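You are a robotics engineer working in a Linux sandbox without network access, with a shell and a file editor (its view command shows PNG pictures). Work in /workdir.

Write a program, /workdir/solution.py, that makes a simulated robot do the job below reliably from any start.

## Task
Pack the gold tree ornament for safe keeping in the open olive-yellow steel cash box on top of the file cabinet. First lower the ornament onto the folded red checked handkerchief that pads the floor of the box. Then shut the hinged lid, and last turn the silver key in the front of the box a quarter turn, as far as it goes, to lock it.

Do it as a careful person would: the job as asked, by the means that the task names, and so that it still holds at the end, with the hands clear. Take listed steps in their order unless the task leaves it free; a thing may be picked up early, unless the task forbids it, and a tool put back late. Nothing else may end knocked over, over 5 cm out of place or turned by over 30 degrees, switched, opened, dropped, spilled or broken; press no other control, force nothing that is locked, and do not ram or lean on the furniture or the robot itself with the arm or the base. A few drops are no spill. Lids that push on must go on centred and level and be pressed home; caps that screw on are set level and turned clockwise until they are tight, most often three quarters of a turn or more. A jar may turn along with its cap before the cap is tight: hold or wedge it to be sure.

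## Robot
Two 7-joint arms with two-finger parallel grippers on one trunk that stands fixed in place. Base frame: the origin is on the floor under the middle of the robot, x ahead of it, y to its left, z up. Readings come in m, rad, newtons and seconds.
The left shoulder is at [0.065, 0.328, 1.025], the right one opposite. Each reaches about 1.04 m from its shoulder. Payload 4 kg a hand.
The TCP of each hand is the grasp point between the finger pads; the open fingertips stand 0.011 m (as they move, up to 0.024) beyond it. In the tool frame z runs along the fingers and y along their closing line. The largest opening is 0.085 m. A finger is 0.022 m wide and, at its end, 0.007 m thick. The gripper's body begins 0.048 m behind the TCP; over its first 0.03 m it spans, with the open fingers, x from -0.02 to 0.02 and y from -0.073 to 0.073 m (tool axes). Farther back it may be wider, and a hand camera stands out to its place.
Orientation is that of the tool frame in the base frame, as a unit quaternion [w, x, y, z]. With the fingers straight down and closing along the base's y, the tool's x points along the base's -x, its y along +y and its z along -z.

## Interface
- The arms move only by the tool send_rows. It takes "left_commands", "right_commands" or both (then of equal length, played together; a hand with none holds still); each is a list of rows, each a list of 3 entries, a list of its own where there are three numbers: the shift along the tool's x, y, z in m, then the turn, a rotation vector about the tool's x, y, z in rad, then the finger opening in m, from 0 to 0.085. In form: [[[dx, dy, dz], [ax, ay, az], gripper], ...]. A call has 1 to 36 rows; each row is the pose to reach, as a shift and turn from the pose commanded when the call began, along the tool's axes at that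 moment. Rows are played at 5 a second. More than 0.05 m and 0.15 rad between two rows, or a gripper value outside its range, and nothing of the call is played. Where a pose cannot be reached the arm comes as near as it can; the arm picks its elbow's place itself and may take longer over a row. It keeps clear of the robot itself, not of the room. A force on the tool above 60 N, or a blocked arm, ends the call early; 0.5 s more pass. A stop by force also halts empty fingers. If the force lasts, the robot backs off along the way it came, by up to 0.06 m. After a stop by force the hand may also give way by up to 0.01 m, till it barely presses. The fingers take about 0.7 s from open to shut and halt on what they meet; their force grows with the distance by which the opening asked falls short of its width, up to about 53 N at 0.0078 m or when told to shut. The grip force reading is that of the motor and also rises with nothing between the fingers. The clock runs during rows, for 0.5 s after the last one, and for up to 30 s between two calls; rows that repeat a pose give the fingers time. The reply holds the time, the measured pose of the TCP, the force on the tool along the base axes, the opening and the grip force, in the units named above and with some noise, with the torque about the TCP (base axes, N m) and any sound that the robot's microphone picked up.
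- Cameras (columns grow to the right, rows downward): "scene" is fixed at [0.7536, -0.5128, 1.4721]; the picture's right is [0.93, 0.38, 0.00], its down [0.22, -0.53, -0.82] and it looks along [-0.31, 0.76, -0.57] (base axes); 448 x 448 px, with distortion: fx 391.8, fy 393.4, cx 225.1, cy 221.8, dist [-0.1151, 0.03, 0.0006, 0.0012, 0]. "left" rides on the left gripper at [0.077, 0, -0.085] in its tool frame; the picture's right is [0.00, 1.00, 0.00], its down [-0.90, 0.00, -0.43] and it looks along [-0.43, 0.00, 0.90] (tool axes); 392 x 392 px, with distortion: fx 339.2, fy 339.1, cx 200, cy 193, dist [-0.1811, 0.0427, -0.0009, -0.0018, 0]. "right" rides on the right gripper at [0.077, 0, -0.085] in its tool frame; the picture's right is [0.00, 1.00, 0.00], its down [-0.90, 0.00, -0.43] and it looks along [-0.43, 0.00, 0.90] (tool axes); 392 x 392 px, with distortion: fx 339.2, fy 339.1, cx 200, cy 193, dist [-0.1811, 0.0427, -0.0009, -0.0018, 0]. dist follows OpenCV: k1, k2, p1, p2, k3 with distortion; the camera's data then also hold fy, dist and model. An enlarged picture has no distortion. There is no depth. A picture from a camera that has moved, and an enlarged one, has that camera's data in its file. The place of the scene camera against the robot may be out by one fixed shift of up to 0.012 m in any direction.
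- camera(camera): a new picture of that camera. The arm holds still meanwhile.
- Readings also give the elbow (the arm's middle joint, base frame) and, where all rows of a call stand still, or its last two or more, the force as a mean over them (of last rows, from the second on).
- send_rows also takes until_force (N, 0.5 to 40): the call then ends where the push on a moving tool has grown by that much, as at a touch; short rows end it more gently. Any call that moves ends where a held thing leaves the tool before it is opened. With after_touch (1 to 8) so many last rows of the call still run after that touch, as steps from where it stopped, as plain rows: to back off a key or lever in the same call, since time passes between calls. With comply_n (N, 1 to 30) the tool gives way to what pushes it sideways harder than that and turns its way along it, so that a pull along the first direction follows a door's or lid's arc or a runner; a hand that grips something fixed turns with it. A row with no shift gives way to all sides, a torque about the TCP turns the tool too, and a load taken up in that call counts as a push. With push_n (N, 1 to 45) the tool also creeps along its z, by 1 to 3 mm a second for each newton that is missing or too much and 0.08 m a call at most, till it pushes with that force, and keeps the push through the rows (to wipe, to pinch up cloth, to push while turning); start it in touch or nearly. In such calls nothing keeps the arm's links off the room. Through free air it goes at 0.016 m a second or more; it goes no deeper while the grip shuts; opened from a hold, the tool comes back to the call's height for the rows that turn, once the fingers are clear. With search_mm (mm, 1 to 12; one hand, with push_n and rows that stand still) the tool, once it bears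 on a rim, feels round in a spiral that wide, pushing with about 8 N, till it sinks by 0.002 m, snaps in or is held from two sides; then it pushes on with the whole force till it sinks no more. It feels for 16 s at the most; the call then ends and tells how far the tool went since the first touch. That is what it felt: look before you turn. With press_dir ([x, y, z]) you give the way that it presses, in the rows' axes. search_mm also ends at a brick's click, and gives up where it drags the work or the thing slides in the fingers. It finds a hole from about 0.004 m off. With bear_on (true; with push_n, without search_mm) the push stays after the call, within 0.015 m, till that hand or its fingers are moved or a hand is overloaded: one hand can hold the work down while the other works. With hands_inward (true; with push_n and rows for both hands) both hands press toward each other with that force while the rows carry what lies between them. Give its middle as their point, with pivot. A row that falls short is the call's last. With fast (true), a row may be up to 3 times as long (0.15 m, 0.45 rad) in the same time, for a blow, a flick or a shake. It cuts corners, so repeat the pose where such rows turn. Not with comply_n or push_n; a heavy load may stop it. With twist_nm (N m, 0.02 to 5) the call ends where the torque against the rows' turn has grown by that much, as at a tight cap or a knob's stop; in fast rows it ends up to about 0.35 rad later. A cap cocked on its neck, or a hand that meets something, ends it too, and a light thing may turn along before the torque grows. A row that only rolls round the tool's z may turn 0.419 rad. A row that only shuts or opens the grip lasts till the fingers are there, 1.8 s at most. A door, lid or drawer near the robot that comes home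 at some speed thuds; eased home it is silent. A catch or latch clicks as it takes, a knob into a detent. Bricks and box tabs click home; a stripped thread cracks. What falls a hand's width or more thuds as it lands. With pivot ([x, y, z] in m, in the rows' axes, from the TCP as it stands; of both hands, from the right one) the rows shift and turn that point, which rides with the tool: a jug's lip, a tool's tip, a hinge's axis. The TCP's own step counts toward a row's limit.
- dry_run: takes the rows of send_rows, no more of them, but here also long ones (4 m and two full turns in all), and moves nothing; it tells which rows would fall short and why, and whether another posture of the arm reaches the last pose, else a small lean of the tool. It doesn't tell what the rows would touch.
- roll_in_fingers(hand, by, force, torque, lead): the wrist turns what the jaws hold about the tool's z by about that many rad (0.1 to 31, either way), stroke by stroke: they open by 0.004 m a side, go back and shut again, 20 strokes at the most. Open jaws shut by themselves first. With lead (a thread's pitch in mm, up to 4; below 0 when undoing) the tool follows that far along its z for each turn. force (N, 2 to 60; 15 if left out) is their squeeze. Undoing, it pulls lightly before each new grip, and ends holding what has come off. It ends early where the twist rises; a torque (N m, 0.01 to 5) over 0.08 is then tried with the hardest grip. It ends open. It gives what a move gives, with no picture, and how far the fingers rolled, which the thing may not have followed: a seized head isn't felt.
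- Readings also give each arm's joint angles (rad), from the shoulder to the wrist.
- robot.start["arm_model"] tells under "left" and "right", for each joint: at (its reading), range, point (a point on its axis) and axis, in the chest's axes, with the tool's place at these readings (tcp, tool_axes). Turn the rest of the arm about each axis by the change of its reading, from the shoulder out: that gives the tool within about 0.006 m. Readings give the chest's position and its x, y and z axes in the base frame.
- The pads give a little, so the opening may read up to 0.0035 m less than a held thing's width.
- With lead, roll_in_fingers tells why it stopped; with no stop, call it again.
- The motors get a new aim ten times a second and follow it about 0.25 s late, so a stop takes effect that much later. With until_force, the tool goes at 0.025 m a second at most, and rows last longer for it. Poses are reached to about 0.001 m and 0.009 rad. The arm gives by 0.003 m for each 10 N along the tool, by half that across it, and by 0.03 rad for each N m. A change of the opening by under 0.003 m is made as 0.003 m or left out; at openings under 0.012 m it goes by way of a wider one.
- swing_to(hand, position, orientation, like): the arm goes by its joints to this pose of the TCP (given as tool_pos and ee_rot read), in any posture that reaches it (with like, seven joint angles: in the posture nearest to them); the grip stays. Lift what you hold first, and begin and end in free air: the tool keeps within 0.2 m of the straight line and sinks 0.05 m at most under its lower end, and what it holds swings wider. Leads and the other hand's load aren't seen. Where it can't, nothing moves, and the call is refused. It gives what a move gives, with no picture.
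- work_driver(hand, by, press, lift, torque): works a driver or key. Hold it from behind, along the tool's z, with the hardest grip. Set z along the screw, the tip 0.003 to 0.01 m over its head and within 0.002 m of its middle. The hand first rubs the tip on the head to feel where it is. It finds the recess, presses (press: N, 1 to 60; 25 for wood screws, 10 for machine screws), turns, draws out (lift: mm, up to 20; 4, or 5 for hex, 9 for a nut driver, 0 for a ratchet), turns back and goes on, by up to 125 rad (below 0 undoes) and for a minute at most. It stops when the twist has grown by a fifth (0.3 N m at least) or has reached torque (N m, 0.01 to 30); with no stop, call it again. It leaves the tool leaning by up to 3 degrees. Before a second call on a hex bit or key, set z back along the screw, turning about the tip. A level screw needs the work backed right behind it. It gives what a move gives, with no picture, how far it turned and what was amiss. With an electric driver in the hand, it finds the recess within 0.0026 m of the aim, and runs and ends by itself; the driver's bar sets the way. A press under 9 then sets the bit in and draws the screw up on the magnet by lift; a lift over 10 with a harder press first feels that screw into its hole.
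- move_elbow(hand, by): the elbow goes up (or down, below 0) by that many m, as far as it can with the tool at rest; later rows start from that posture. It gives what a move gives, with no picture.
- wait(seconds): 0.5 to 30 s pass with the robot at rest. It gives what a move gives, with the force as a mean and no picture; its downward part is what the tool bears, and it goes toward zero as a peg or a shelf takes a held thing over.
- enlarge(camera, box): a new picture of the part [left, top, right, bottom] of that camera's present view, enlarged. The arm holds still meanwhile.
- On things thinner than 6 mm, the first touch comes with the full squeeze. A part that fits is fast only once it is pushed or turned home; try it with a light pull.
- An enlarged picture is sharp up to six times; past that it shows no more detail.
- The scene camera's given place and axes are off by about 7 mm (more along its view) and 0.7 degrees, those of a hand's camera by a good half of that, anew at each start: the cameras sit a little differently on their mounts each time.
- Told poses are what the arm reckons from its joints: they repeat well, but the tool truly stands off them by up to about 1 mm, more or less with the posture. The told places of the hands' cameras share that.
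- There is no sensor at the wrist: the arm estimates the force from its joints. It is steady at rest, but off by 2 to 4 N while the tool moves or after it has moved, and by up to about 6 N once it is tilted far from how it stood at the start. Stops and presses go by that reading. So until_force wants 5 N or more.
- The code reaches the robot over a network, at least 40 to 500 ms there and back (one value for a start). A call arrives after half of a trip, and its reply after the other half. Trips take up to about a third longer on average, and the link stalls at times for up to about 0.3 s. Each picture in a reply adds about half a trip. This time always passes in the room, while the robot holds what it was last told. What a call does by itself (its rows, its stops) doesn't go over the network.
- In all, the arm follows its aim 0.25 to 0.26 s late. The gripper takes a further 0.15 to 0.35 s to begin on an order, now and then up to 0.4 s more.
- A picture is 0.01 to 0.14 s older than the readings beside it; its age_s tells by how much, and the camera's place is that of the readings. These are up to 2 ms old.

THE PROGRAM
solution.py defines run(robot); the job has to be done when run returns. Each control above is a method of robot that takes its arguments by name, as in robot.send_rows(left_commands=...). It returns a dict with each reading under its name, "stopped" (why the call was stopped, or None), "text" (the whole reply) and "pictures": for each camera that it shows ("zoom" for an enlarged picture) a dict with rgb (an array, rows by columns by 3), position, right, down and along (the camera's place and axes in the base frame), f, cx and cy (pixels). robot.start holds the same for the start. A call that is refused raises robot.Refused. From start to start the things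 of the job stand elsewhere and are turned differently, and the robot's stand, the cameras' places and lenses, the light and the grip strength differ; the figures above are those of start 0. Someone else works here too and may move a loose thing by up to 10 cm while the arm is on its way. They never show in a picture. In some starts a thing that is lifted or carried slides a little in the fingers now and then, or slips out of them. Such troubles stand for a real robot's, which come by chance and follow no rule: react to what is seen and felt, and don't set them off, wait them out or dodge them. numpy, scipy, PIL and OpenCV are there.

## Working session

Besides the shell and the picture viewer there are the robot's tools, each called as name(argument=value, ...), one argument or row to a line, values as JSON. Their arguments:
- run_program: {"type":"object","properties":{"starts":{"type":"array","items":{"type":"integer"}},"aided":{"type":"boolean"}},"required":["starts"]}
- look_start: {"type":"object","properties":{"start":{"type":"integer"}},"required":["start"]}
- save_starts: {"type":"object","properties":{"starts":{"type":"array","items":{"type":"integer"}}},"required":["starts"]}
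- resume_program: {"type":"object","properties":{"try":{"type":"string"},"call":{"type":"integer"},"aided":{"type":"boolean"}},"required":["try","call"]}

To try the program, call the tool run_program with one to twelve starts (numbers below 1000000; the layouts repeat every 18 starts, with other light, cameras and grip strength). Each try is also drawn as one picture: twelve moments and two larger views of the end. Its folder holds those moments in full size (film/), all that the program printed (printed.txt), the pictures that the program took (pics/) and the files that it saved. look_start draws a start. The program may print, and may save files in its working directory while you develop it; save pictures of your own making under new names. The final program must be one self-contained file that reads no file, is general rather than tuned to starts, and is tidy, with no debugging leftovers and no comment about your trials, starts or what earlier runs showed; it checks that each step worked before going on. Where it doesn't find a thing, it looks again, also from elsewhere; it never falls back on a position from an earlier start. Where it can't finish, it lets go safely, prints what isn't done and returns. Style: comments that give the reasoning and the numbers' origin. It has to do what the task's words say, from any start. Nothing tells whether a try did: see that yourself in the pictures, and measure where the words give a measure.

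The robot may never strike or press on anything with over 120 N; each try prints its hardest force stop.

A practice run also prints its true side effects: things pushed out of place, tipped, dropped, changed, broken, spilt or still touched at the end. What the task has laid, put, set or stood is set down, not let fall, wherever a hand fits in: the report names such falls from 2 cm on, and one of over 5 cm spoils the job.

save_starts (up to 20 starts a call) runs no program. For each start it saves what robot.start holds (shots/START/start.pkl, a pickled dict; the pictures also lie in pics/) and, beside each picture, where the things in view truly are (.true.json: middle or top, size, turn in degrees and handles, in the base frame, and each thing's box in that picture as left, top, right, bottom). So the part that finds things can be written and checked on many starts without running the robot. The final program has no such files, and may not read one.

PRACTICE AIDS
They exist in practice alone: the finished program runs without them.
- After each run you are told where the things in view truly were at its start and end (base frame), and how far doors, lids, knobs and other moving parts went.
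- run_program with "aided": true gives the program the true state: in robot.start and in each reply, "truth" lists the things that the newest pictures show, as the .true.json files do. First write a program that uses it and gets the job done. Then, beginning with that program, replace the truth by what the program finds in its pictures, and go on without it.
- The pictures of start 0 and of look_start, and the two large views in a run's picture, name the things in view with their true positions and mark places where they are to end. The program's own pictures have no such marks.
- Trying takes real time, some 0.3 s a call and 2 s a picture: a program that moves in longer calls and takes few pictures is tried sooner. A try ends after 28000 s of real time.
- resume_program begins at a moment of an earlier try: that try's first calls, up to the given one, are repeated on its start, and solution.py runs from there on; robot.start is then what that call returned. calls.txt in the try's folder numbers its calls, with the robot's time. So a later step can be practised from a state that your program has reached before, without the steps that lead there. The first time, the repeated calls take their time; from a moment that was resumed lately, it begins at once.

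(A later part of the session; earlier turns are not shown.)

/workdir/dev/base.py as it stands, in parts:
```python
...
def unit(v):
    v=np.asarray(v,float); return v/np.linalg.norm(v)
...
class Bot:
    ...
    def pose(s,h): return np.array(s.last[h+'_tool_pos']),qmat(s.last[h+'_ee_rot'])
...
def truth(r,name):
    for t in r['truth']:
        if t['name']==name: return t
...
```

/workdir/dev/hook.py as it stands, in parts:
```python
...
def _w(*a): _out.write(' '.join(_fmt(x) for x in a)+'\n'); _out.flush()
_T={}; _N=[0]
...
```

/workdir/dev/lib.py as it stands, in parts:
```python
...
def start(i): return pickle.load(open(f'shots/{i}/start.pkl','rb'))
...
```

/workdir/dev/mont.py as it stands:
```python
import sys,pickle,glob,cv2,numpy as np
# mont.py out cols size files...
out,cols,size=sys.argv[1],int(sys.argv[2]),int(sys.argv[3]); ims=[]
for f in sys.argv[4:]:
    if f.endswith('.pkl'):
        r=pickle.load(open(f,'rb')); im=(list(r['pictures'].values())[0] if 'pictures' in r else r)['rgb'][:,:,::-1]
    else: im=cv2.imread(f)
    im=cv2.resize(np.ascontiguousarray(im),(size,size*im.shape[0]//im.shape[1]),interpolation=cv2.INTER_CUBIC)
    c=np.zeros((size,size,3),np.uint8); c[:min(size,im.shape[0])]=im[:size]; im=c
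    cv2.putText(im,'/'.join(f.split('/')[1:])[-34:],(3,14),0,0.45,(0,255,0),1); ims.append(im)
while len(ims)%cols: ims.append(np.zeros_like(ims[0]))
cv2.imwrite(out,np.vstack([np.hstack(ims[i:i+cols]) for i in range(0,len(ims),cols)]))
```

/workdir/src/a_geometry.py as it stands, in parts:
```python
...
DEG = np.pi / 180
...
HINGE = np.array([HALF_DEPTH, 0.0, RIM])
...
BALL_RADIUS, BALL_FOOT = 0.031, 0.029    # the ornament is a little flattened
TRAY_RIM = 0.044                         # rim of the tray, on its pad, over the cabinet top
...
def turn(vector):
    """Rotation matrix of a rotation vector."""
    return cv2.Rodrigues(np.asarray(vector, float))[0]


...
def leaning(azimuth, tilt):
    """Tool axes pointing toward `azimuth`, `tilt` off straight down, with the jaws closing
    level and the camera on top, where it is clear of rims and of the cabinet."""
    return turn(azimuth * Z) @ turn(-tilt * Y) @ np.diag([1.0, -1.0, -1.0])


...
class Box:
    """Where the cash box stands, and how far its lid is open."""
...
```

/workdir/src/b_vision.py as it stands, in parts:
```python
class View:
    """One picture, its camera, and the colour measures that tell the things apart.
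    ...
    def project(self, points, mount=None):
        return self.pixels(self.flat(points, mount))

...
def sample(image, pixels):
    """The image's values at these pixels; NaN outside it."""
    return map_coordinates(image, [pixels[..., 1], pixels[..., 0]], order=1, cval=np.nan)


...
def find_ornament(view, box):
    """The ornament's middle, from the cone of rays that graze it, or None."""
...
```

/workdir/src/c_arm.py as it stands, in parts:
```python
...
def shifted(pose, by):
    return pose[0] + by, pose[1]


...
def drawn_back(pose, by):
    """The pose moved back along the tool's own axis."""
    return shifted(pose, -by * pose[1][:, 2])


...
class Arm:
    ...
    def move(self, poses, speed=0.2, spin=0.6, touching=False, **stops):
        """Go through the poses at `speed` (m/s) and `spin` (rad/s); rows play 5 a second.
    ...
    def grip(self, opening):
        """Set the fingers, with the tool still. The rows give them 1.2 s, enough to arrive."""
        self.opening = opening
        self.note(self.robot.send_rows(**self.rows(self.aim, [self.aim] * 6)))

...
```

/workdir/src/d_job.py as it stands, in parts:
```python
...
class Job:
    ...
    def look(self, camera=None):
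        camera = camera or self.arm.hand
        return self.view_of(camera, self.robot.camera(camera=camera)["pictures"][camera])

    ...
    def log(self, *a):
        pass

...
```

View /workdir/dev/m.png

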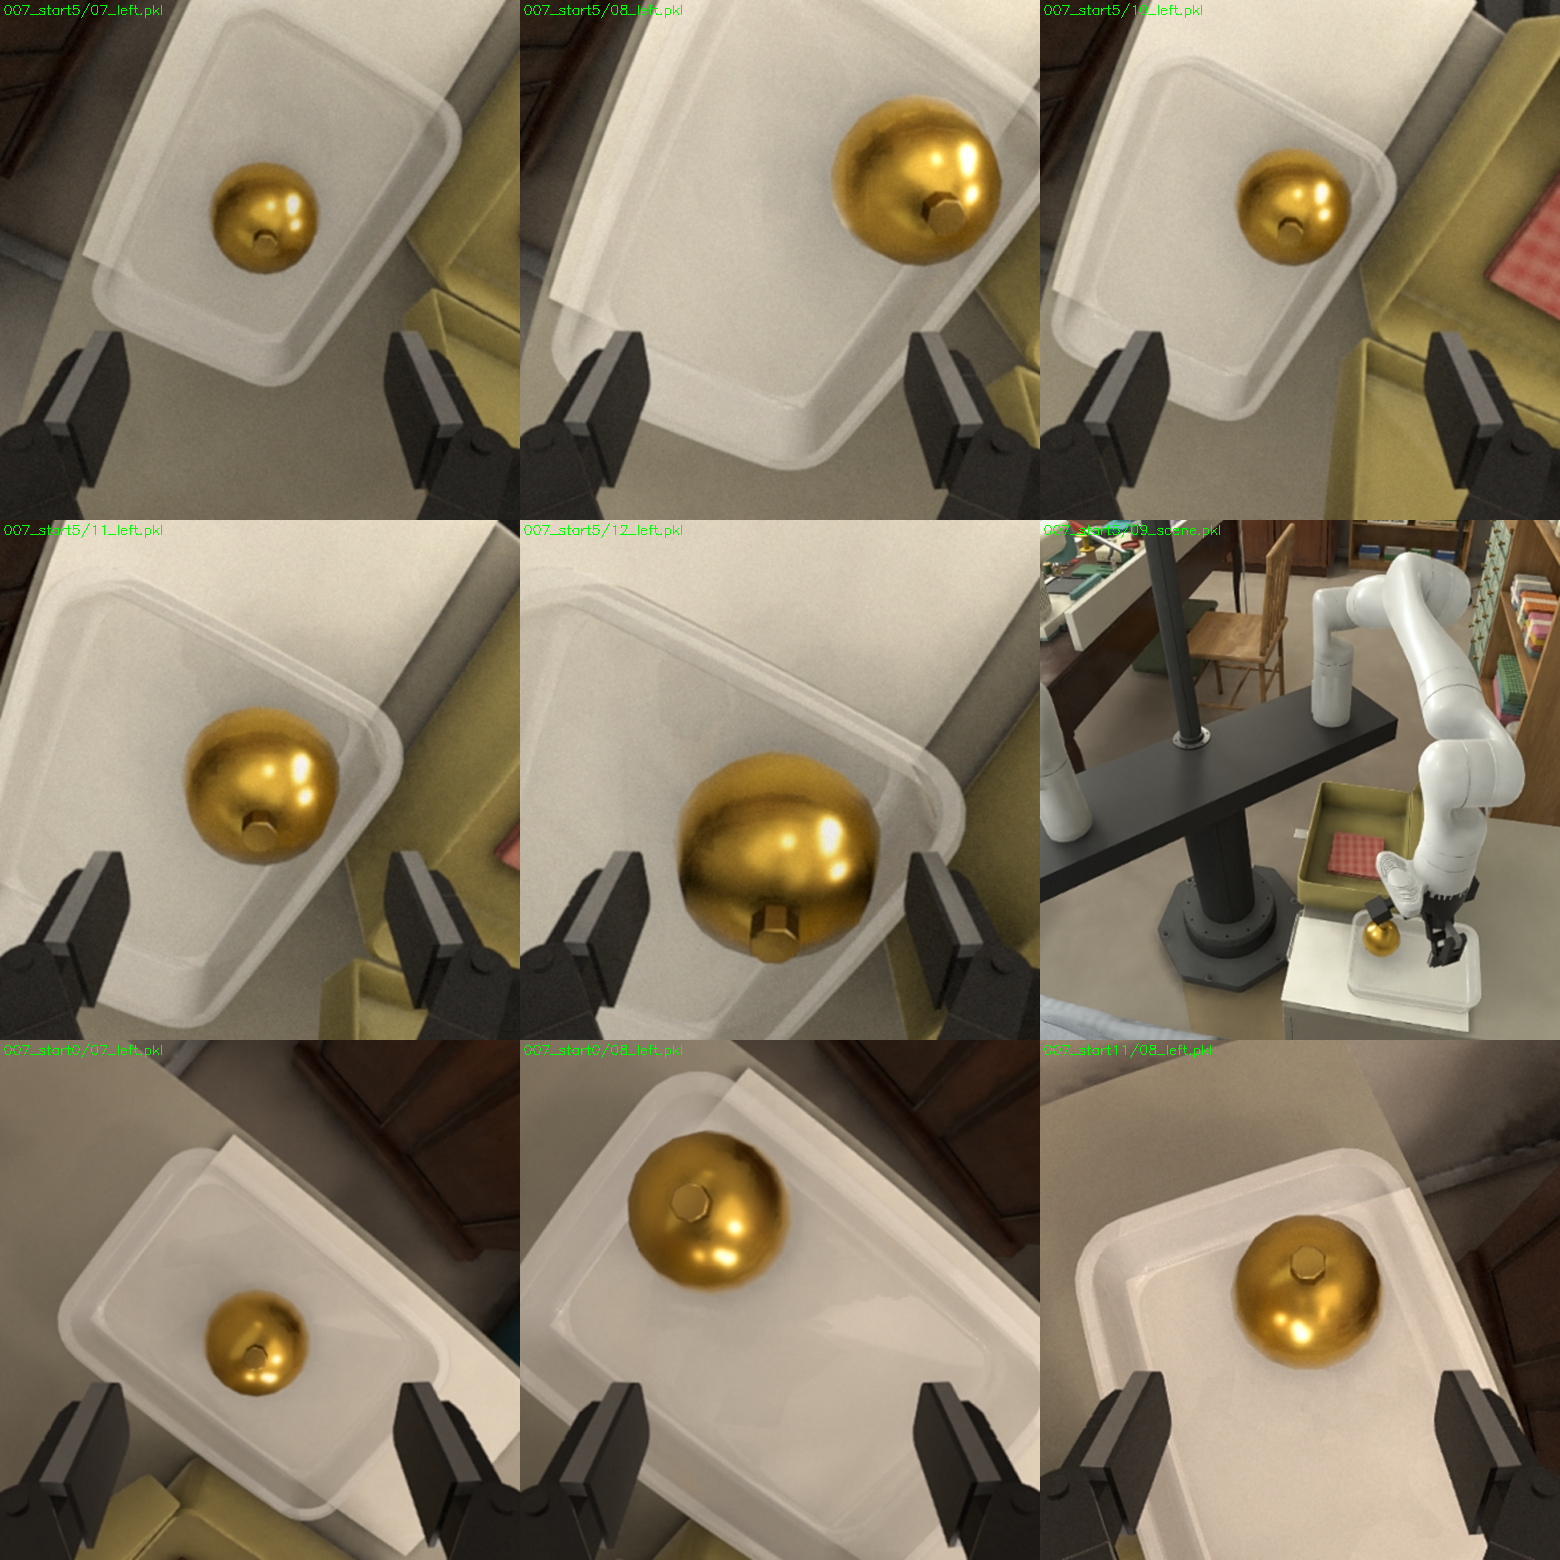

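```bash
cd /workdir; cat dev/base.py dev/lib.py | head -60; head -30 runs/007_start5/calls.txt; cat > dev/ld.py <<'EOF'
import pickle,glob,sys,numpy as np,cv2
np.set_printoptions(precision=4,suppress=True,linewidth=200)
for _f in ('a_geometry','b_vision','c_arm'): exec(open(f'/workdir/src/{_f}.py').read())
def load(f,mount=None):
    p=pickle.load(open(f,'rb')); v=View(p['camera'],p,p['mount'] if mount is None else mount,p['tool']); v.rgb=p['rgb']; v.p=p; v.truth=p['truth']; v.name=f
    return v
def true_box(v):
    t=v.truth['cash box lid']; piv=np.array(t['pivot']); o=piv-turn(45*DEG*Z)@HINGE
    return Box(*o,45*DEG,t['now']*DEG)
EOF
cat > dev/t7.py <<'EOF'
exec(open('dev/ld.py').read())
for run in ('007_start5','007_start0','007_start11'):
    fs=sorted(glob.glob(f'runs/{run}/*_left.pkl')); m=load(fs[-1]).mount
    for f in fs[:10]:
        v=load(f,m); box=true_box(v); b=find_ornament(v,box)
        if b is None: continue
        c=np.array(v.truth['tree ornament']['centre']); pos=v.pose()[0]; ax=unit(b-pos)
        upright=np.hypot(BALL_RADIUS*ax[2],BALL_FOOT*np.hypot(*ax[:2])); s=(BALL_RADIUS+upright)/2/np.linalg.norm(b-pos)
        t=((c-pos)[:2]@ax[:2])/(ax[:2]@ax[:2])
        print(f[5:],'elev %.0f'%(np.arcsin(-ax[2])/DEG),'dist %.3f'%np.linalg.norm(c-pos),'R %.4f'%(s*np.linalg.norm(c-pos)),'z at true xy %.4f'%(pos[2]+t*ax[2]-c[2]),'xy at true z',(pos+ax*(c[2]-pos[2])/ax[2]-c)[:2], c)
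EOF
python3 dev/t7.py
```

```text
import numpy as np, cv2, pickle
from scipy.spatial.transform import Rotation as Rot
Z=np.array([0,0,1.])
def unit(v):
    v=np.asarray(v,float); return v/np.linalg.norm(v)
def qmat(q): return Rot.from_quat([q[1],q[2],q[3],q[0]]).as_matrix()
def matq(R):
    x,y,z,w=Rot.from_matrix(R).as_quat(); return [float(w),float(x),float(y),float(z)]
def rv(v): return Rot.from_rotvec(v).as_matrix()
def vr(R): return Rot.from_matrix(R).as_rotvec()
def frame(z,y):
    z=unit(z); y=unit(y-z*(y@z)); return np.column_stack([np.cross(y,z),y,z])
class Bot:
    def __init__(s,robot):
        s.r=robot; s.last=robot.start; s.n=0
        s.grip={h:min(0.085,robot.start[h+'_grip_width']) for h in('left','right')}
    def pose(s,h): return np.array(s.last[h+'_tool_pos']),qmat(s.last[h+'_ee_rot'])
    def note(s,r,tag=''):
        s.last=r
        return r
    def path(s,h,poses,grip=None,step=0.04,turn=0.12,hold=0,**kw):
        if grip is not None: s.grip[h]=grip
        p,R=s.pose(h); way=[]
        for p1,R1 in poses:
            w=vr(R.T@R1); n=max(1,int(np.ceil(max(np.linalg.norm(p1-p)/step,np.linalg.norm(w)/turn))))
            way+=[(p+(p1-p)*k/n,R@rv(w*k/n)) for k in range(1,n+1)]
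            p,R=p1,R1
        way+=[way[-1]]*hold
        while way:
            p0,R0=s.pose(h)
            rows=[[(R0.T@(p-p0)).tolist(),vr(R0.T@R).tolist(),s.grip[h]] for p,R in way[:36]]
            way=way[36:]
            r=s.note(s.r.send_rows(**{h+'_commands':rows},**kw))
            if r['stopped']: break
        p,R=s.pose(h)
        print('move',h,'err %.4f %.3f'%(np.linalg.norm(p-poses[-1][0]),np.linalg.norm(vr(R.T@poses[-1][1]))),'stop',r['stopped'],'F',r[h+'_contact_force'],'T',r[h+'_ft_torque'],'w',r[h+'_grip_width'],r[h+'_gripper_force'],'q',r[h+'_joint angles'],'t',r['clock'],[l for l in r['text'].split('\n') if not l.startswith(('left_','right_','clock','chest')) and 'allow a turn' not in l])
        return r
    def go(s,h,p,R,**kw): return s.path(h,[(np.array(p),R)],**kw)
    def shot(s,cam,tag,box=None):
        r=s.r.camera(camera=cam) if box is None else s.r.enlarge(camera=cam,box=box)
        pickle.dump(r,open(f'{s.n:02d}_{tag}.pkl','wb')); s.n+=1
        return r
def truth(r,name):
    for t in r['truth']:
        if t['name']==name: return t
def project(pic,P):
    P=np.atleast_2d(P)-pic['position']
    z=P@pic['along']; x=P@pic['right']/z; y=P@pic['down']/z
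    if 'dist' in pic:
        k1,k2,p1,p2,k3=pic['dist']; r2=x*x+y*y; k=1+r2*(k1+r2*(k2+r2*k3))
        x,y=x*k+2*p1*x*y+p2*(r2+2*x*x),y*k+p1*(r2+2*y*y)+2*p2*x*y
    return np.stack([pic['f']*x+pic['cx'],pic.get('fy',pic['f'])*y+pic['cy']],-1)
def ray(pic,uv):
    uv=np.atleast_2d(np.asarray(uv,float))
    K=np.array([[pic['f'],0,pic['cx']],[0,pic.get('fy',pic['f']),pic['cy']],[0,0,1]])
    xy=cv2.undistortPointsIter(uv[:,None],K,np.array(pic.get('dist',np.zeros(5)),float),None,None,(3,30,1e-9))[:,0]
    d=xy[:,:1]*pic['right']+xy[:,1:]*pic['down']+pic['along']
    return d/np.linalg.norm(d,axis=1,keepdims=True)
def zoombox(pic,P,half):
    c=project(pic,P)[0]; n=pic['rgb'].shape[0]; c=np.clip(c,half,n-half)
1 2.6 s send_rows
2 10.2 s swing_to
3 11.2 s send_rows
4 25.2 s swing_to
5 25.3 s dry_run
6 26.3 s send_rows
7 26.3 s camera
8 26.4 s dry_run
9 28.4 s send_rows
10 28.5 s camera
11 28.6 s dry_run
12 30.6 s send_rows
13 30.6 s camera
14 30.7 s camera
15 31.1 s dry_run
16 36.9 s send_rows
17 37.0 s camera
18 37.1 s dry_run
19 38.3 s send_rows
20 38.3 s camera
21 38.5 s camera
22 38.6 s dry_run
23 39.9 s send_rows
24 40.0 s camera
25 40.1 s dry_run
26 41.3 s send_rows
27 41.4 s camera
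28 42.4 s send_rows
29 45.7 s send_rows
30 45.8 s camera
007_start5/02_left.pkl elev 48 dist 0.605 R 0.0296 z at true xy 0.0011 xy at true z [-0.0008 -0.0035] [0.67  0.034 0.77 ]
007_start5/03_left.pkl elev 49 dist 0.602 R 0.0294 z at true xy 0.0023 xy at true z [0.0022 0.0003] [0.67  0.034 0.77 ]
007_start5/04_left.pkl elev 44 dist 0.548 R 0.0295 z at true xy 0.0007 xy at true z [0.0007 0.0005] [0.67  0.034 0.77 ]
007_start5/05_left.pkl elev 62 dist 0.506 R 0.0293 z at true xy 0.0003 xy at true z [0.0003 0.001 ] [0.67  0.034 0.77 ]
007_start5/07_left.pkl elev 70 dist 0.244 R 0.0294 z at true xy -0.0021 xy at true z [ 0.0004 -0.001 ] [0.67  0.034 0.77 ]
007_start5/08_left.pkl elev 67 dist 0.167 R 0.0286 z at true xy 0.0031 xy at true z [-0.0012  0.0008] [0.615 0.017 0.77 ]
007_start5/10_left.pkl elev 71 dist 0.233 R 0.0293 z at true xy -0.0040 xy at true z [-0.001  -0.0011] [0.615 0.017 0.77 ]
007_start5/11_left.pkl elev 64 dist 0.172 R 0.0292 z at true xy -0.0024 xy at true z [-0.0008 -0.001 ] [0.615 0.017 0.77 ]
007_start5/12_left.pkl elev 55 dist 0.133 R 0.0295 z at true xy -0.0010 xy at true z [-0.0008 -0.0005] [0.615 0.017 0.77 ]
007_start5/13_left.pkl elev 56 dist 0.137 R 0.0295 z at true xy 0.0004 xy at true z [-0.0002  0.0004] [0.617 0.015 0.77 ]
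007_start0/02_left.pkl elev 42 dist 0.763 R 0.0292 z at true xy -0.0022 xy at true z [-0.0019  0.0021] [0.819 0.112 0.77 ]
007_start0/03_left.pkl elev 48 dist 0.604 R 0.0291 z at true xy -0.0018 xy at true z [-0.0021 -0.0006] [0.819 0.112 0.77 ]
007_start0/04_left.pkl elev 45 dist 0.544 R 0.0294 z at true xy -0.0013 xy at true z [-0.0011 -0.0015] [0.819 0.112 0.77 ]
007_start0/05_left.pkl elev 62 dist 0.504 R 0.0294 z at true xy -0.0008 xy at true z [-0.0006 -0.0008] [0.819 0.112 0.77 ]
007_start0/07_left.pkl elev 78 dist 0.253 R 0.0290 z at true xy 0.0025 xy at true z [-0.0006 -0.0002] [0.819 0.112 0.77 ]
007_start0/08_left.pkl elev 80 dist 0.168 R 0.0286 z at true xy -0.0000 xy at true z [-0.0006  0.0004] [0.878 0.132 0.77 ]
007_start11/02_left.pkl elev 40 dist 0.766 R 0.0296 z at true xy 0.0001 xy at true z [ 0.0001 -0.0003] [0.897 0.12  0.77 ]
007_start11/03_left.pkl elev 48 dist 0.604 R 0.0295 z at true xy -0.0028 xy at true z [-0.0023  0.001 ] [0.897 0.12  0.77 ]
007_start11/04_left.pkl elev 44 dist 0.542 R 0.0297 z at true xy 0.0013 xy at true z [0.0013 0.0008] [0.897 0.12  0.77 ]
007_start11/05_left.pkl elev 62 dist 0.502 R 0.0296 z at true xy 0.0045 xy at true z [ 0.0024 -0.0002] [0.897 0.12  0.77 ]
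007_start11/07_left.pkl elev 89 dist 0.253 R 0.0289 z at true xy -0.0725 xy at true z [0.0016 0.0003] [0.897 0.12  0.77 ]
007_start11/08_left.pkl elev 75 dist 0.179 R 0.0289 z at true xy 0.0076 xy at true z [0.0016 0.0014] [0.943 0.14  0.77 ]
```

```bash
cd /workdir; cat > dev/ex.sh <<'EOF'
#!/bin/bash
# build solution.py = sources + hook + an experiment that replaces run
cd /workdir; cat src/a_geometry.py src/b_vision.py src/c_arm.py src/d_job.py $1 dev/hook.py > solution.py
python3 -c "import ast;ast.parse(open('solution.py').read())"
EOF
chmod +x dev/ex.sh
cat > dev/e1.py <<'EOF'

def run(robot):
    _w(list(robot.start.keys()))
    if 'arm_model' not in robot.start:
        import pickle; robot.start['arm_model']=pickle.load(open('/workdir/shots/5/start.pkl','rb'))['arm_model']
    job=Job(robot); arm=job.arm=job.arms['left']; arm.opening=0.07
    def ball():
        job.look()
        t=_T['tree ornament']; _w('BALL',t['centre'],t['size'],t['yaw'],t['tilt']); return np.array(t['centre'])
    b=ball()
    ax=leaning(-73*DEG,0)@turn(-25*DEG*X)
    low=drawn_back((b,ax),0.011)
    arm.move([shifted(low,0.075*Z)]); ball()
    _w('down',arm.move([low],speed=0.04,until_force=6)); ball(); job.look('scene')
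    arm.grip(0.056); ball()
    arm.move([shifted(low,0.03*Z)],speed=0.05); ball()
    mid=np.array([0.670,0.034,0.770])
    arm.move([shifted(low,0.03*Z+mid-b)],speed=0.05); ball()
    _w('set',arm.move([shifted(low,-0.004*Z+mid-b)],speed=0.03,until_force=6),arm.pose[0]-low[0]-(mid-b)); ball()
    arm.grip(0.075); b=ball()
    arm.move([shifted(arm.pose,0.07*Z)])
    for az,h,g in ((-60,0.006,0.056),(-50,0.006,0.055),(-40,0.006,0.054),(-30,0.006,0.05),(-20,0.006,0.0),(-45,0.02,0.05),(-45,0.03,0.045)):
        p=drawn_back((b,leaning(az*DEG,0)),h)
        arm.move([p],speed=0.08); arm.grip(g); _w('az',az,h,g,arm.width); b=ball(); arm.grip(0.075)
    p=drawn_back((b,leaning(-45*DEG,0)),0.006); arm.move([p]); arm.grip(0.055)
    p=drawn_back((b+0.01*Z,leaning(-45*DEG,25*DEG)),0.006); arm.move([p]); ball()
    p=drawn_back((b+0.003*Z,leaning(-45*DEG,25*DEG)),0.006); arm.move([p]); ball()
    arm.grip(0.075); ball(); arm.move([shifted(arm.pose,0.07*Z)]); ball(); robot.wait(seconds=3); ball()
EOF
dev/ex.sh dev/e1.py
```

```text
(no output)
```

resume_program(
  try="007_start5",
  call=26,
  aided=true,
)

```text
start 5: the program ran to its end; ended at 125 s after 57 calls; force stops 0; side effects: statement pad was pushed out of place; picture: runs/008_start5/film.png
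truly, at the start (base frame, m): tree ornament middle [0.67, 0.034, 0.77], turned -135.0 degrees; folded handkerchief middle [0.444, 0.105, 0.741], turned -135.0 degrees; cash box lid middle [0.54, 0.2, 0.886], turned to 105.0 degrees (shut 0.0, open 105.0); cash box key middle [0.372, 0.033, 0.778], turned to 90.0 degrees (shut 0.0, open 90.0); cash box middle [0.444, 0.105, 0.768], turned -45.0 degrees
truly, at the end (base frame, m): tree ornament middle [0.656, -0.012, 0.773], turned -111.0 degrees; folded handkerchief middle [0.444, 0.105, 0.741], turned -135.0 degrees; cash box lid middle [0.54, 0.2, 0.886], turned to 105.0 degrees (shut 0.0, open 105.0); cash box key middle [0.372, 0.033, 0.778], turned to 90.0 degrees (shut 0.0, open 90.0); clear tray middle [0.702, 0.008, 0.757], turned -27.0 degrees; writing pad middle [0.706, -0.011, 0.735], turned -37.0 degrees; cash box middle [0.444, 0.105, 0.768], turned -45.0 degrees; file cabinet top drawer top [0.675, 0.23, 0.733], turned -135.0 degrees
truly, parts that move: cash box lid turns from 0 (shut) to 105 (open) degrees: 105 at the start, 105 to 105 on the way, 105 at the end; cash box key turns from 0 (shut) to 90 (open) degrees: 90 at the start, 90 to 90 on the way, 90 at the end
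```

```bash
cd /workdir; grep -v '   pic' runs/008_start5/log.txt | cut -c1-230; cat runs/008_start5/printed.txt | tail; python3 dev/mont.py dev/m.png 5 330 $(ls runs/008_start5/*.pkl | head -20)
```

```text
(stopped text clock left_tool_pos left_ee_rot left_contact_force left_ft_torque left_grip_width left_gripper_force left_joint angles left_elbow right_tool_pos right_ee_rot right_contact_force right_ft_torque right_grip_width right
BALL (0.615 0.017 0.770) (0.062 0.062 0.058) -132.000 0
   send_ l t44 F [1.3, -1.5, 0.7] T [0.32, 0.04, -0.18] w 0.0704 0 q [0.4,1.4,-0.3,0.1,0.1,2.0,0.9] ez 1.10 left hand out of reach, approached as far as the arm can: row 7 (row 7: joint 4 at its end (1 is at the shoulder); short b
BALL (0.615 0.017 0.770) (0.062 0.062 0.058) -132.000 0
   send_ l t47 F [1.0, -1.3, 2.1] T [0.23, -0.12, -0.13] w 0.0704 0 q [0.4,1.5,-0.3,0.1,0.0,1.9,0.8] ez 1.06 left hand out of reach, approached as far as the arm can: row 9 (row 9: joint 4 at its end (1 is at the shoulder); short 
down out of reach
BALL (0.612 0.016 0.770) (0.062 0.062 0.058) -132.000 0
   send_ l t50 F [0.9, -1.4, 2.4] T [0.23, -0.12, -0.13] w 0.0597 25 q [0.4,1.5,-0.3,0.1,0.0,1.9,0.8] ez 1.06
BALL (0.611 0.016 0.770) (0.062 0.062 0.058) -133.000 0
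   send_ l t51 F [0.4, -1.5, 1.5] T [0.22, -0.16, -0.3] w 0.0597 25 q [0.4,1.5,-0.3,0.1,0.0,1.9,0.8] ez 1.07 left hand out of reach, approached as far as the arm can: row 2 (row 2: joint 4 at its end (1 is at the shoulder); short 
BALL (0.611 0.016 0.779) (0.062 0.062 0.058) -133.000 0
   send_ l t52 F [-0.1, -1.5, 1.5] T [0.16, -0.24, -0.2] w 0.0597 25 q [0.4,1.5,-0.3,0.0,0.0,1.9,0.8] ez 1.06 left hand out of reach, approached as far as the arm can: row 1 (row 1: joint 4 at its end (1 is at the shoulder); short
BALL (0.611 0.016 0.779) (0.062 0.062 0.058) -133.000 0
   send_ l t53 F [0.7, -1.9, 1.8] T [0.23, -0.2, -0.22] w 0.0597 24 q [0.4,1.5,-0.3,0.0,0.0,1.9,0.8] ez 1.06 left hand out of reach, approached as far as the arm can: row 1 (row 1: joint 4 at its end (1 is at the shoulder); short 
set out of reach [-0.0544 -0.0141 0.0142]
BALL (0.613 0.018 0.777) (0.062 0.062 0.058) -133.000 0
   send_ l t55 F [0.7, -2.1, 1.9] T [0.24, -0.19, -0.23] w 0.0757 0 q [0.4,1.5,-0.3,0.0,0.0,1.9,0.8] ez 1.06
BALL (0.613 0.016 0.770) (0.062 0.062 0.058) -134.000 0
   send_ l t61 F [2.6, -1.8, 0.6] T [0.3, 0.3, -0.31] w 0.0757 0 q [0.4,1.4,-0.1,0.0,-0.2,2.0,0.8] ez 1.10
   send_ l t63 F [0.1, -2.2, 10.2] T [-0.1, 0.5, 0.0] w 0.0768 4 q [0.6,1.0,0.1,1.0,-0.1,1.1,0.6] ez 1.24
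   send_ l t66 F [2.6, -0.8, 20.2] T [-0.22, 0.64, -0.07] w 0.0585 16 q [0.5,1.0,0.1,1.0,-0.1,1.1,0.6] ez 1.25
az -60 0.006 0.056 0.059
BALL (0.616 0.014 0.772) (0.062 0.062 0.058) -135.000 7
   send_ l t70 F [1.4, -1.5, 0.0] T [0.08, 0.14, -0.12] w 0.0751 0 q [0.5,1.0,0.1,1.0,-0.1,1.1,0.6] ez 1.25
   send_ l t71 F [-2.0, 0.0, 23.8] T [0.14, -0.06, -0.01] w 0.0825 24 q [0.6,1.0,0.2,1.0,-0.1,1.1,0.4] ez 1.24
   send_ l t73 F [-0.9, -1.5, 23.5] T [-0.05, 0.03, -0.11] w 0.0804 37 q [0.6,1.0,0.2,1.0,-0.1,1.1,0.4] ez 1.24
az -50 0.006 0.055 0.080
BALL (0.624 0.012 0.770) (0.062 0.062 0.058) -131.000 1
   send_ l t76 F [2.2, -1.8, 9.0] T [-0.07, 0.52, 0.04] w 0.0763 3 q [0.6,1.0,0.2,1.0,-0.1,1.1,0.4] ez 1.24
   send_ l t78 F [-1.6, -3.2, 26.4] T [-0.23, 0.39, -0.33] w 0.0808 30 q [0.6,1.1,0.2,1.0,-0.2,1.1,0.3] ez 1.23
   send_ l t80 F [-2.1, 4.9, 42.9] T [-0.66, 0.93, -0.49] w 0.0588 42 q [0.6,1.0,0.2,1.0,-0.2,1.1,0.3] ez 1.23
az -40 0.006 0.054 0.059
BALL (0.634 0.010 0.772) (0.062 0.062 0.058) -122.000 13
   send_ l t84 F [1.3, -0.2, 1.4] T [0.07, 0.27, -0.09] w 0.0757 0 q [0.6,1.0,0.2,1.0,-0.2,1.1,0.3] ez 1.23
   send_ l t86 F [-5.7, -3.2, 39.1] T [-0.55, 0.37, -0.19] w 0.0828 47 q [0.6,1.1,0.2,0.9,-0.2,1.1,0.1] ez 1.22
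   send_ l t87 F [-4.0, -3.4, 38.3] T [-0.55, 0.35, -0.1] w 0.0828 46 q [0.6,1.1,0.2,0.9,-0.2,1.1,0.1] ez 1.22
az -30 0.006 0.050 0.083
BALL (0.644 0.005 0.770) (0.062 0.062 0.058) -112.000 2
   send_ l t90 F [1.8, -0.3, 0.8] T [-0.01, 0.2, -0.16] w 0.0751 0 q [0.6,1.1,0.2,0.9,-0.2,1.1,0.1] ez 1.23 left hand out of reach, approached as far as the arm can: row 1 (row 1: the arm can't take that pose from this posture; sh
   send_ l t92 F [0.2, 1.3, 11.6] T [-0.08, 0.31, -0.16] w 0.0751 11 q [0.6,1.1,0.2,1.0,-0.3,1.1,0.0] ez 1.23 stops so far: 1 stopped in row 3 (left hand): the arm was blocked (hand on something outside); the commanded pose is now
   send_ l t96 F [1.3, 2.1, 19.6] T [-0.47, 0.38, -0.18] w 0.0588 52 q [0.6,1.1,0.2,1.0,-0.3,1.1,0.0] ez 1.23 stops so far: 1
az -20 0.006 0.000 0.059
BALL (0.659 -0.010 0.772) (0.062 0.062 0.058) -102.000 16
   send_ l t98 F [-0.8, -0.5, 1.9] T [0.02, -0.11, -0.04] w 0.0751 0 q [0.6,1.1,0.2,1.0,-0.3,1.1,0.0] ez 1.23 stops so far: 1
   send_ l t100 F [0.1, -1.7, 12.0] T [-0.57, 0.34, -0.08] w 0.0760 5 q [0.6,1.2,0.1,0.7,-0.1,1.3,0.3] ez 1.18 stops so far: 1
   send_ l t102 F [-0.5, -4.0, 15.5] T [-0.29, 0.67, -0.18] w 0.0597 45 q [0.6,1.2,0.1,0.7,-0.1,1.3,0.3] ez 1.19 stops so far: 1
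az -45 0.020 0.050 0.060
BALL (0.654 -0.012 0.770) (0.062 0.062 0.058) -103.000 0
   send_ l t105 F [0.9, -2.3, 0.7] T [0.31, 0.2, -0.04] w 0.0751 0 q [0.6,1.2,0.1,0.7,-0.1,1.3,0.3] ez 1.19 stops so far: 1
   send_ l t106 F [0.3, 0.0, 0.4] T [0.02, 0.05, -0.07] w 0.0751 0 q [0.6,1.2,0.2,0.7,-0.1,1.3,0.3] ez 1.19 stops so far: 1
   send_ l t108 F [0.3, 0.0, 0.8] T [0.03, 0.05, -0.08] w 0.0609 56 q [0.6,1.2,0.2,0.7,-0.1,1.3,0.3] ez 1.19 stops so far: 1
az -45 0.030 0.045 0.061
BALL (0.657 -0.012 0.770) (0.062 0.062 0.058) -107.000 1
   send_ l t111 F [0.4, 0.0, 0.3] T [0.04, 0.06, -0.07] w 0.0751 0 q [0.6,1.2,0.2,0.7,-0.1,1.3,0.3] ez 1.19 stops so far: 1
   send_ l t112 F [0.4, -1.2, 2.2] T [0.11, 0.17, 0.0] w 0.0751 0 q [0.6,1.2,0.1,0.7,-0.1,1.3,0.3] ez 1.18 stops so far: 1
   send_ l t114 F [1.2, -1.5, 4.1] T [0.22, 0.22, -0.02] w 0.0609 34 q [0.6,1.2,0.1,0.7,-0.1,1.3,0.3] ez 1.18 stops so far: 1
   send_ l t116 F [0.2, -1.3, 1.3] T [0.13, 0.12, -0.13] w 0.0609 33 q [0.5,0.9,0.1,1.4,-0.5,0.4,0.7] ez 1.28 stops so far: 1
BALL (0.657 -0.012 0.779) (0.062 0.062 0.058) -110.000 25
   send_ l t118 F [0.4, -1.8, 1.7] T [0.12, 0.23, 0.1] w 0.0609 34 q [0.5,0.9,0.1,1.4,-0.5,0.4,0.7] ez 1.28 stops so far: 1
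BALL (0.657 -0.012 0.773) (0.062 0.062 0.058) -110.000 25
   send_ l t120 F [0.5, -1.7, 1.9] T [0.11, 0.25, 0.09] w 0.0757 0 q [0.5,0.9,0.1,1.4,-0.5,0.4,0.7] ez 1.28 stops so far: 1
BALL (0.656 -0.012 0.773) (0.062 0.062 0.058) -111.000 27
   send_ l t121 F [0.5, -1.7, 1.1] T [0.13, 0.14, -0.1] w 0.0757 0 q [0.5,0.8,0.1,1.4,-0.4,0.6,0.6] ez 1.31 stops so far: 1
BALL (0.656 -0.012 0.773) (0.062 0.062 0.058) -111.000 27
   wait r t125 F [1.4, 0.2, 1.4] T [0.06, 0.31, -0.13] w 0.0852 0 q [-0.6,-0.2,0.0,1.5,-0.0,1.7,0.1] ez 1.44 stops so far: 1
BALL (0.656 -0.012 0.773) (0.062 0.062 0.058) -111.000 27
```

View /workdir/dev/m.png

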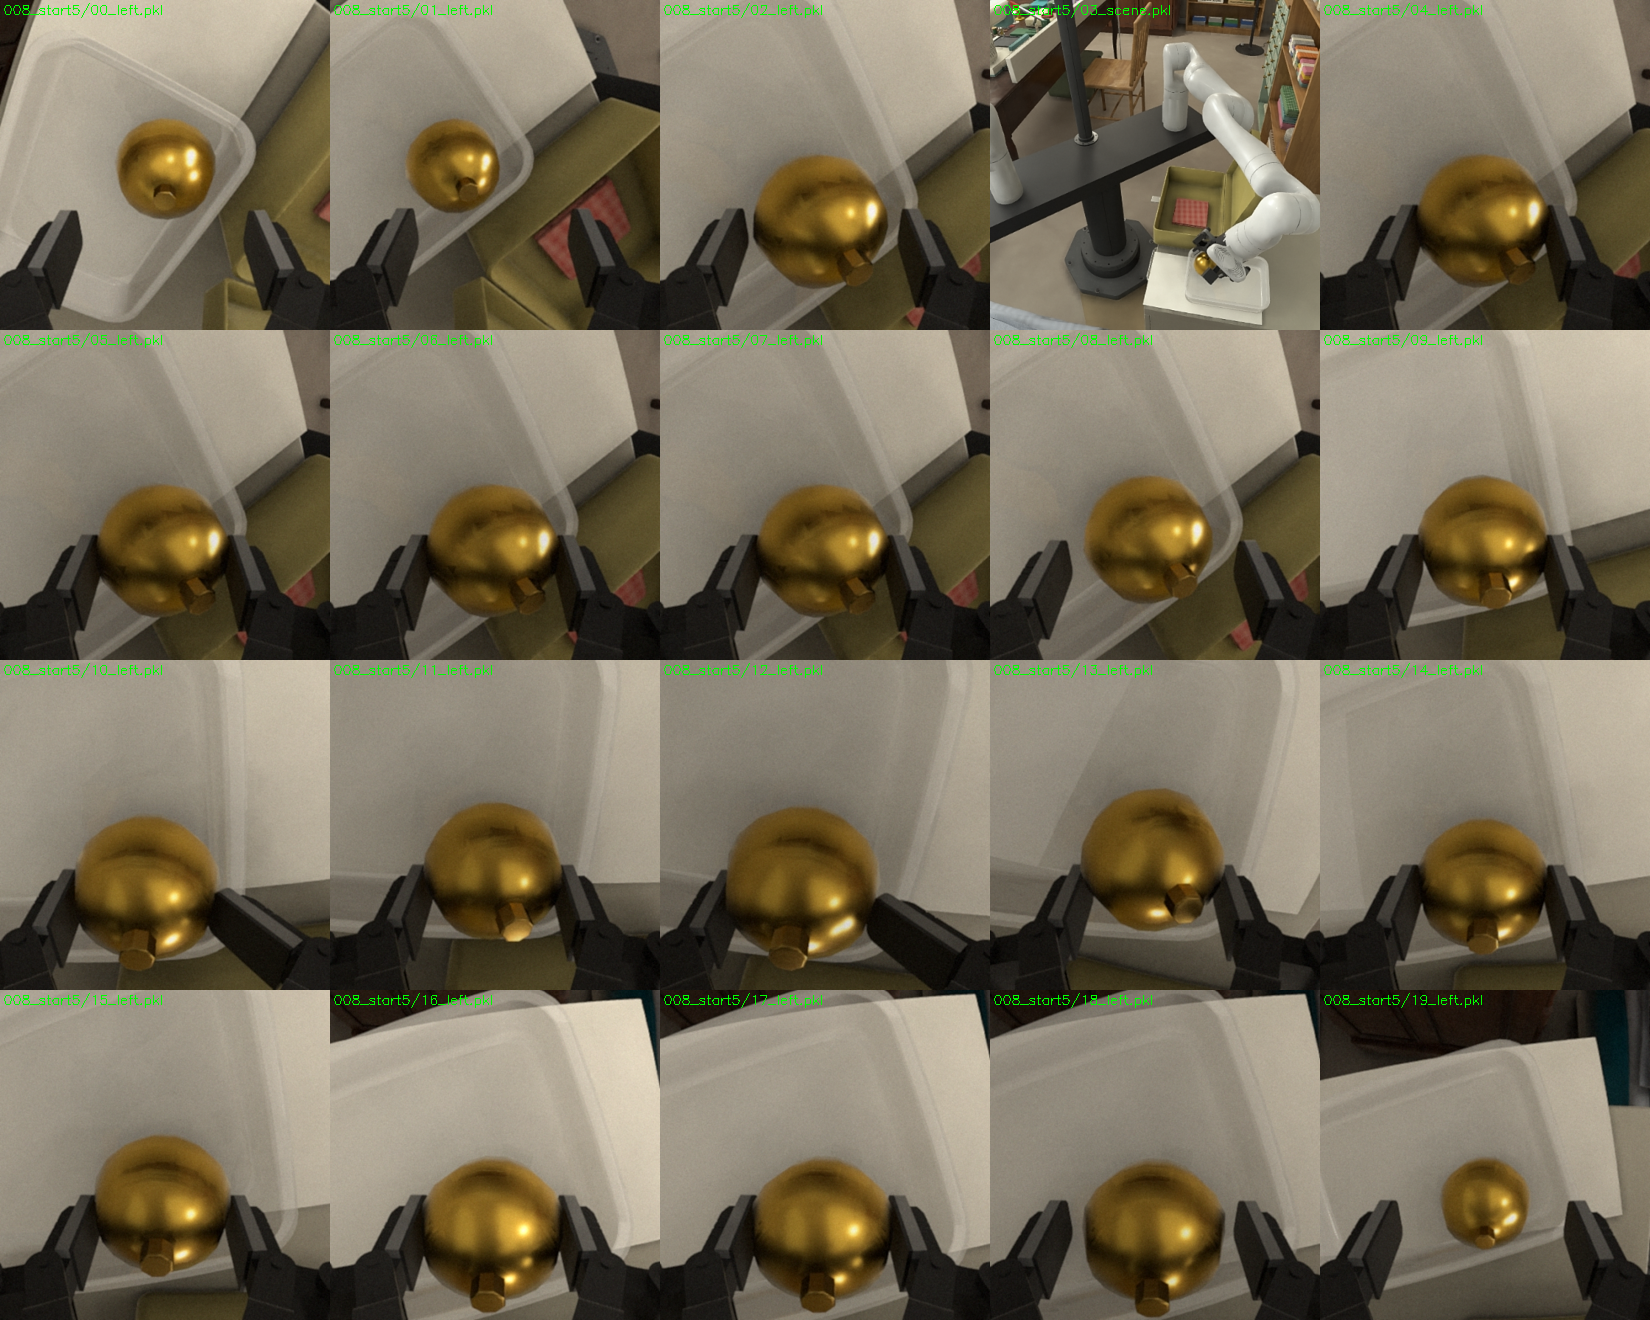

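```bash
cd /workdir; cat > dev/t8.py <<'EOF'
exec(open('dev/ld.py').read())
import time
TRAY_HALF=np.array([0.095,0.065])
def plan_view(view,near,height,cell,count):
    steps=(np.arange(count)-count//2)*cell
    grid=np.stack([*np.meshgrid(near[0]+steps,near[1]+steps),np.full((count,count),height)],-1)
    return sample(np.log(view.bright),view.project(grid.reshape(-1,3))).reshape(count,count).astype(np.float32)
ims=[]
for run in ('007_start5','007_start0','007_start11'):
    fs=sorted(glob.glob(f'runs/{run}/*_left.pkl')); m=load(fs[-1]).mount
    c0=np.array(load(fs[0]).truth['tree ornament']['centre'])
    for f in fs[1:6]:
        v=load(f,m); box=true_box(v)
        im=plan_view(v,c0,box.z+TRAY_RIM,0.001,320)
        im=cv2.warpAffine(np.nan_to_num(im,nan=3),cv2.getRotationMatrix2D((160,160),45,1),(320,320))
        g=np.hypot(*np.gradient(cv2.GaussianBlur(im,(0,0),0.7)))
        o=cv2.cvtColor(np.uint8(np.clip(g/0.02,0,1)*255),cv2.COLOR_GRAY2BGR)
        for p in ((65,160),(255,160),(160,95),(160,225)): cv2.circle(o,p,2,(0,0,255),-1)
        ims.append(o[::-1])
cv2.imwrite('dev/m.png',np.vstack([np.hstack(ims[i:i+5]) for i in range(0,15,5)]))
EOF
python3 dev/t8.py
```

```text
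(no output)
```

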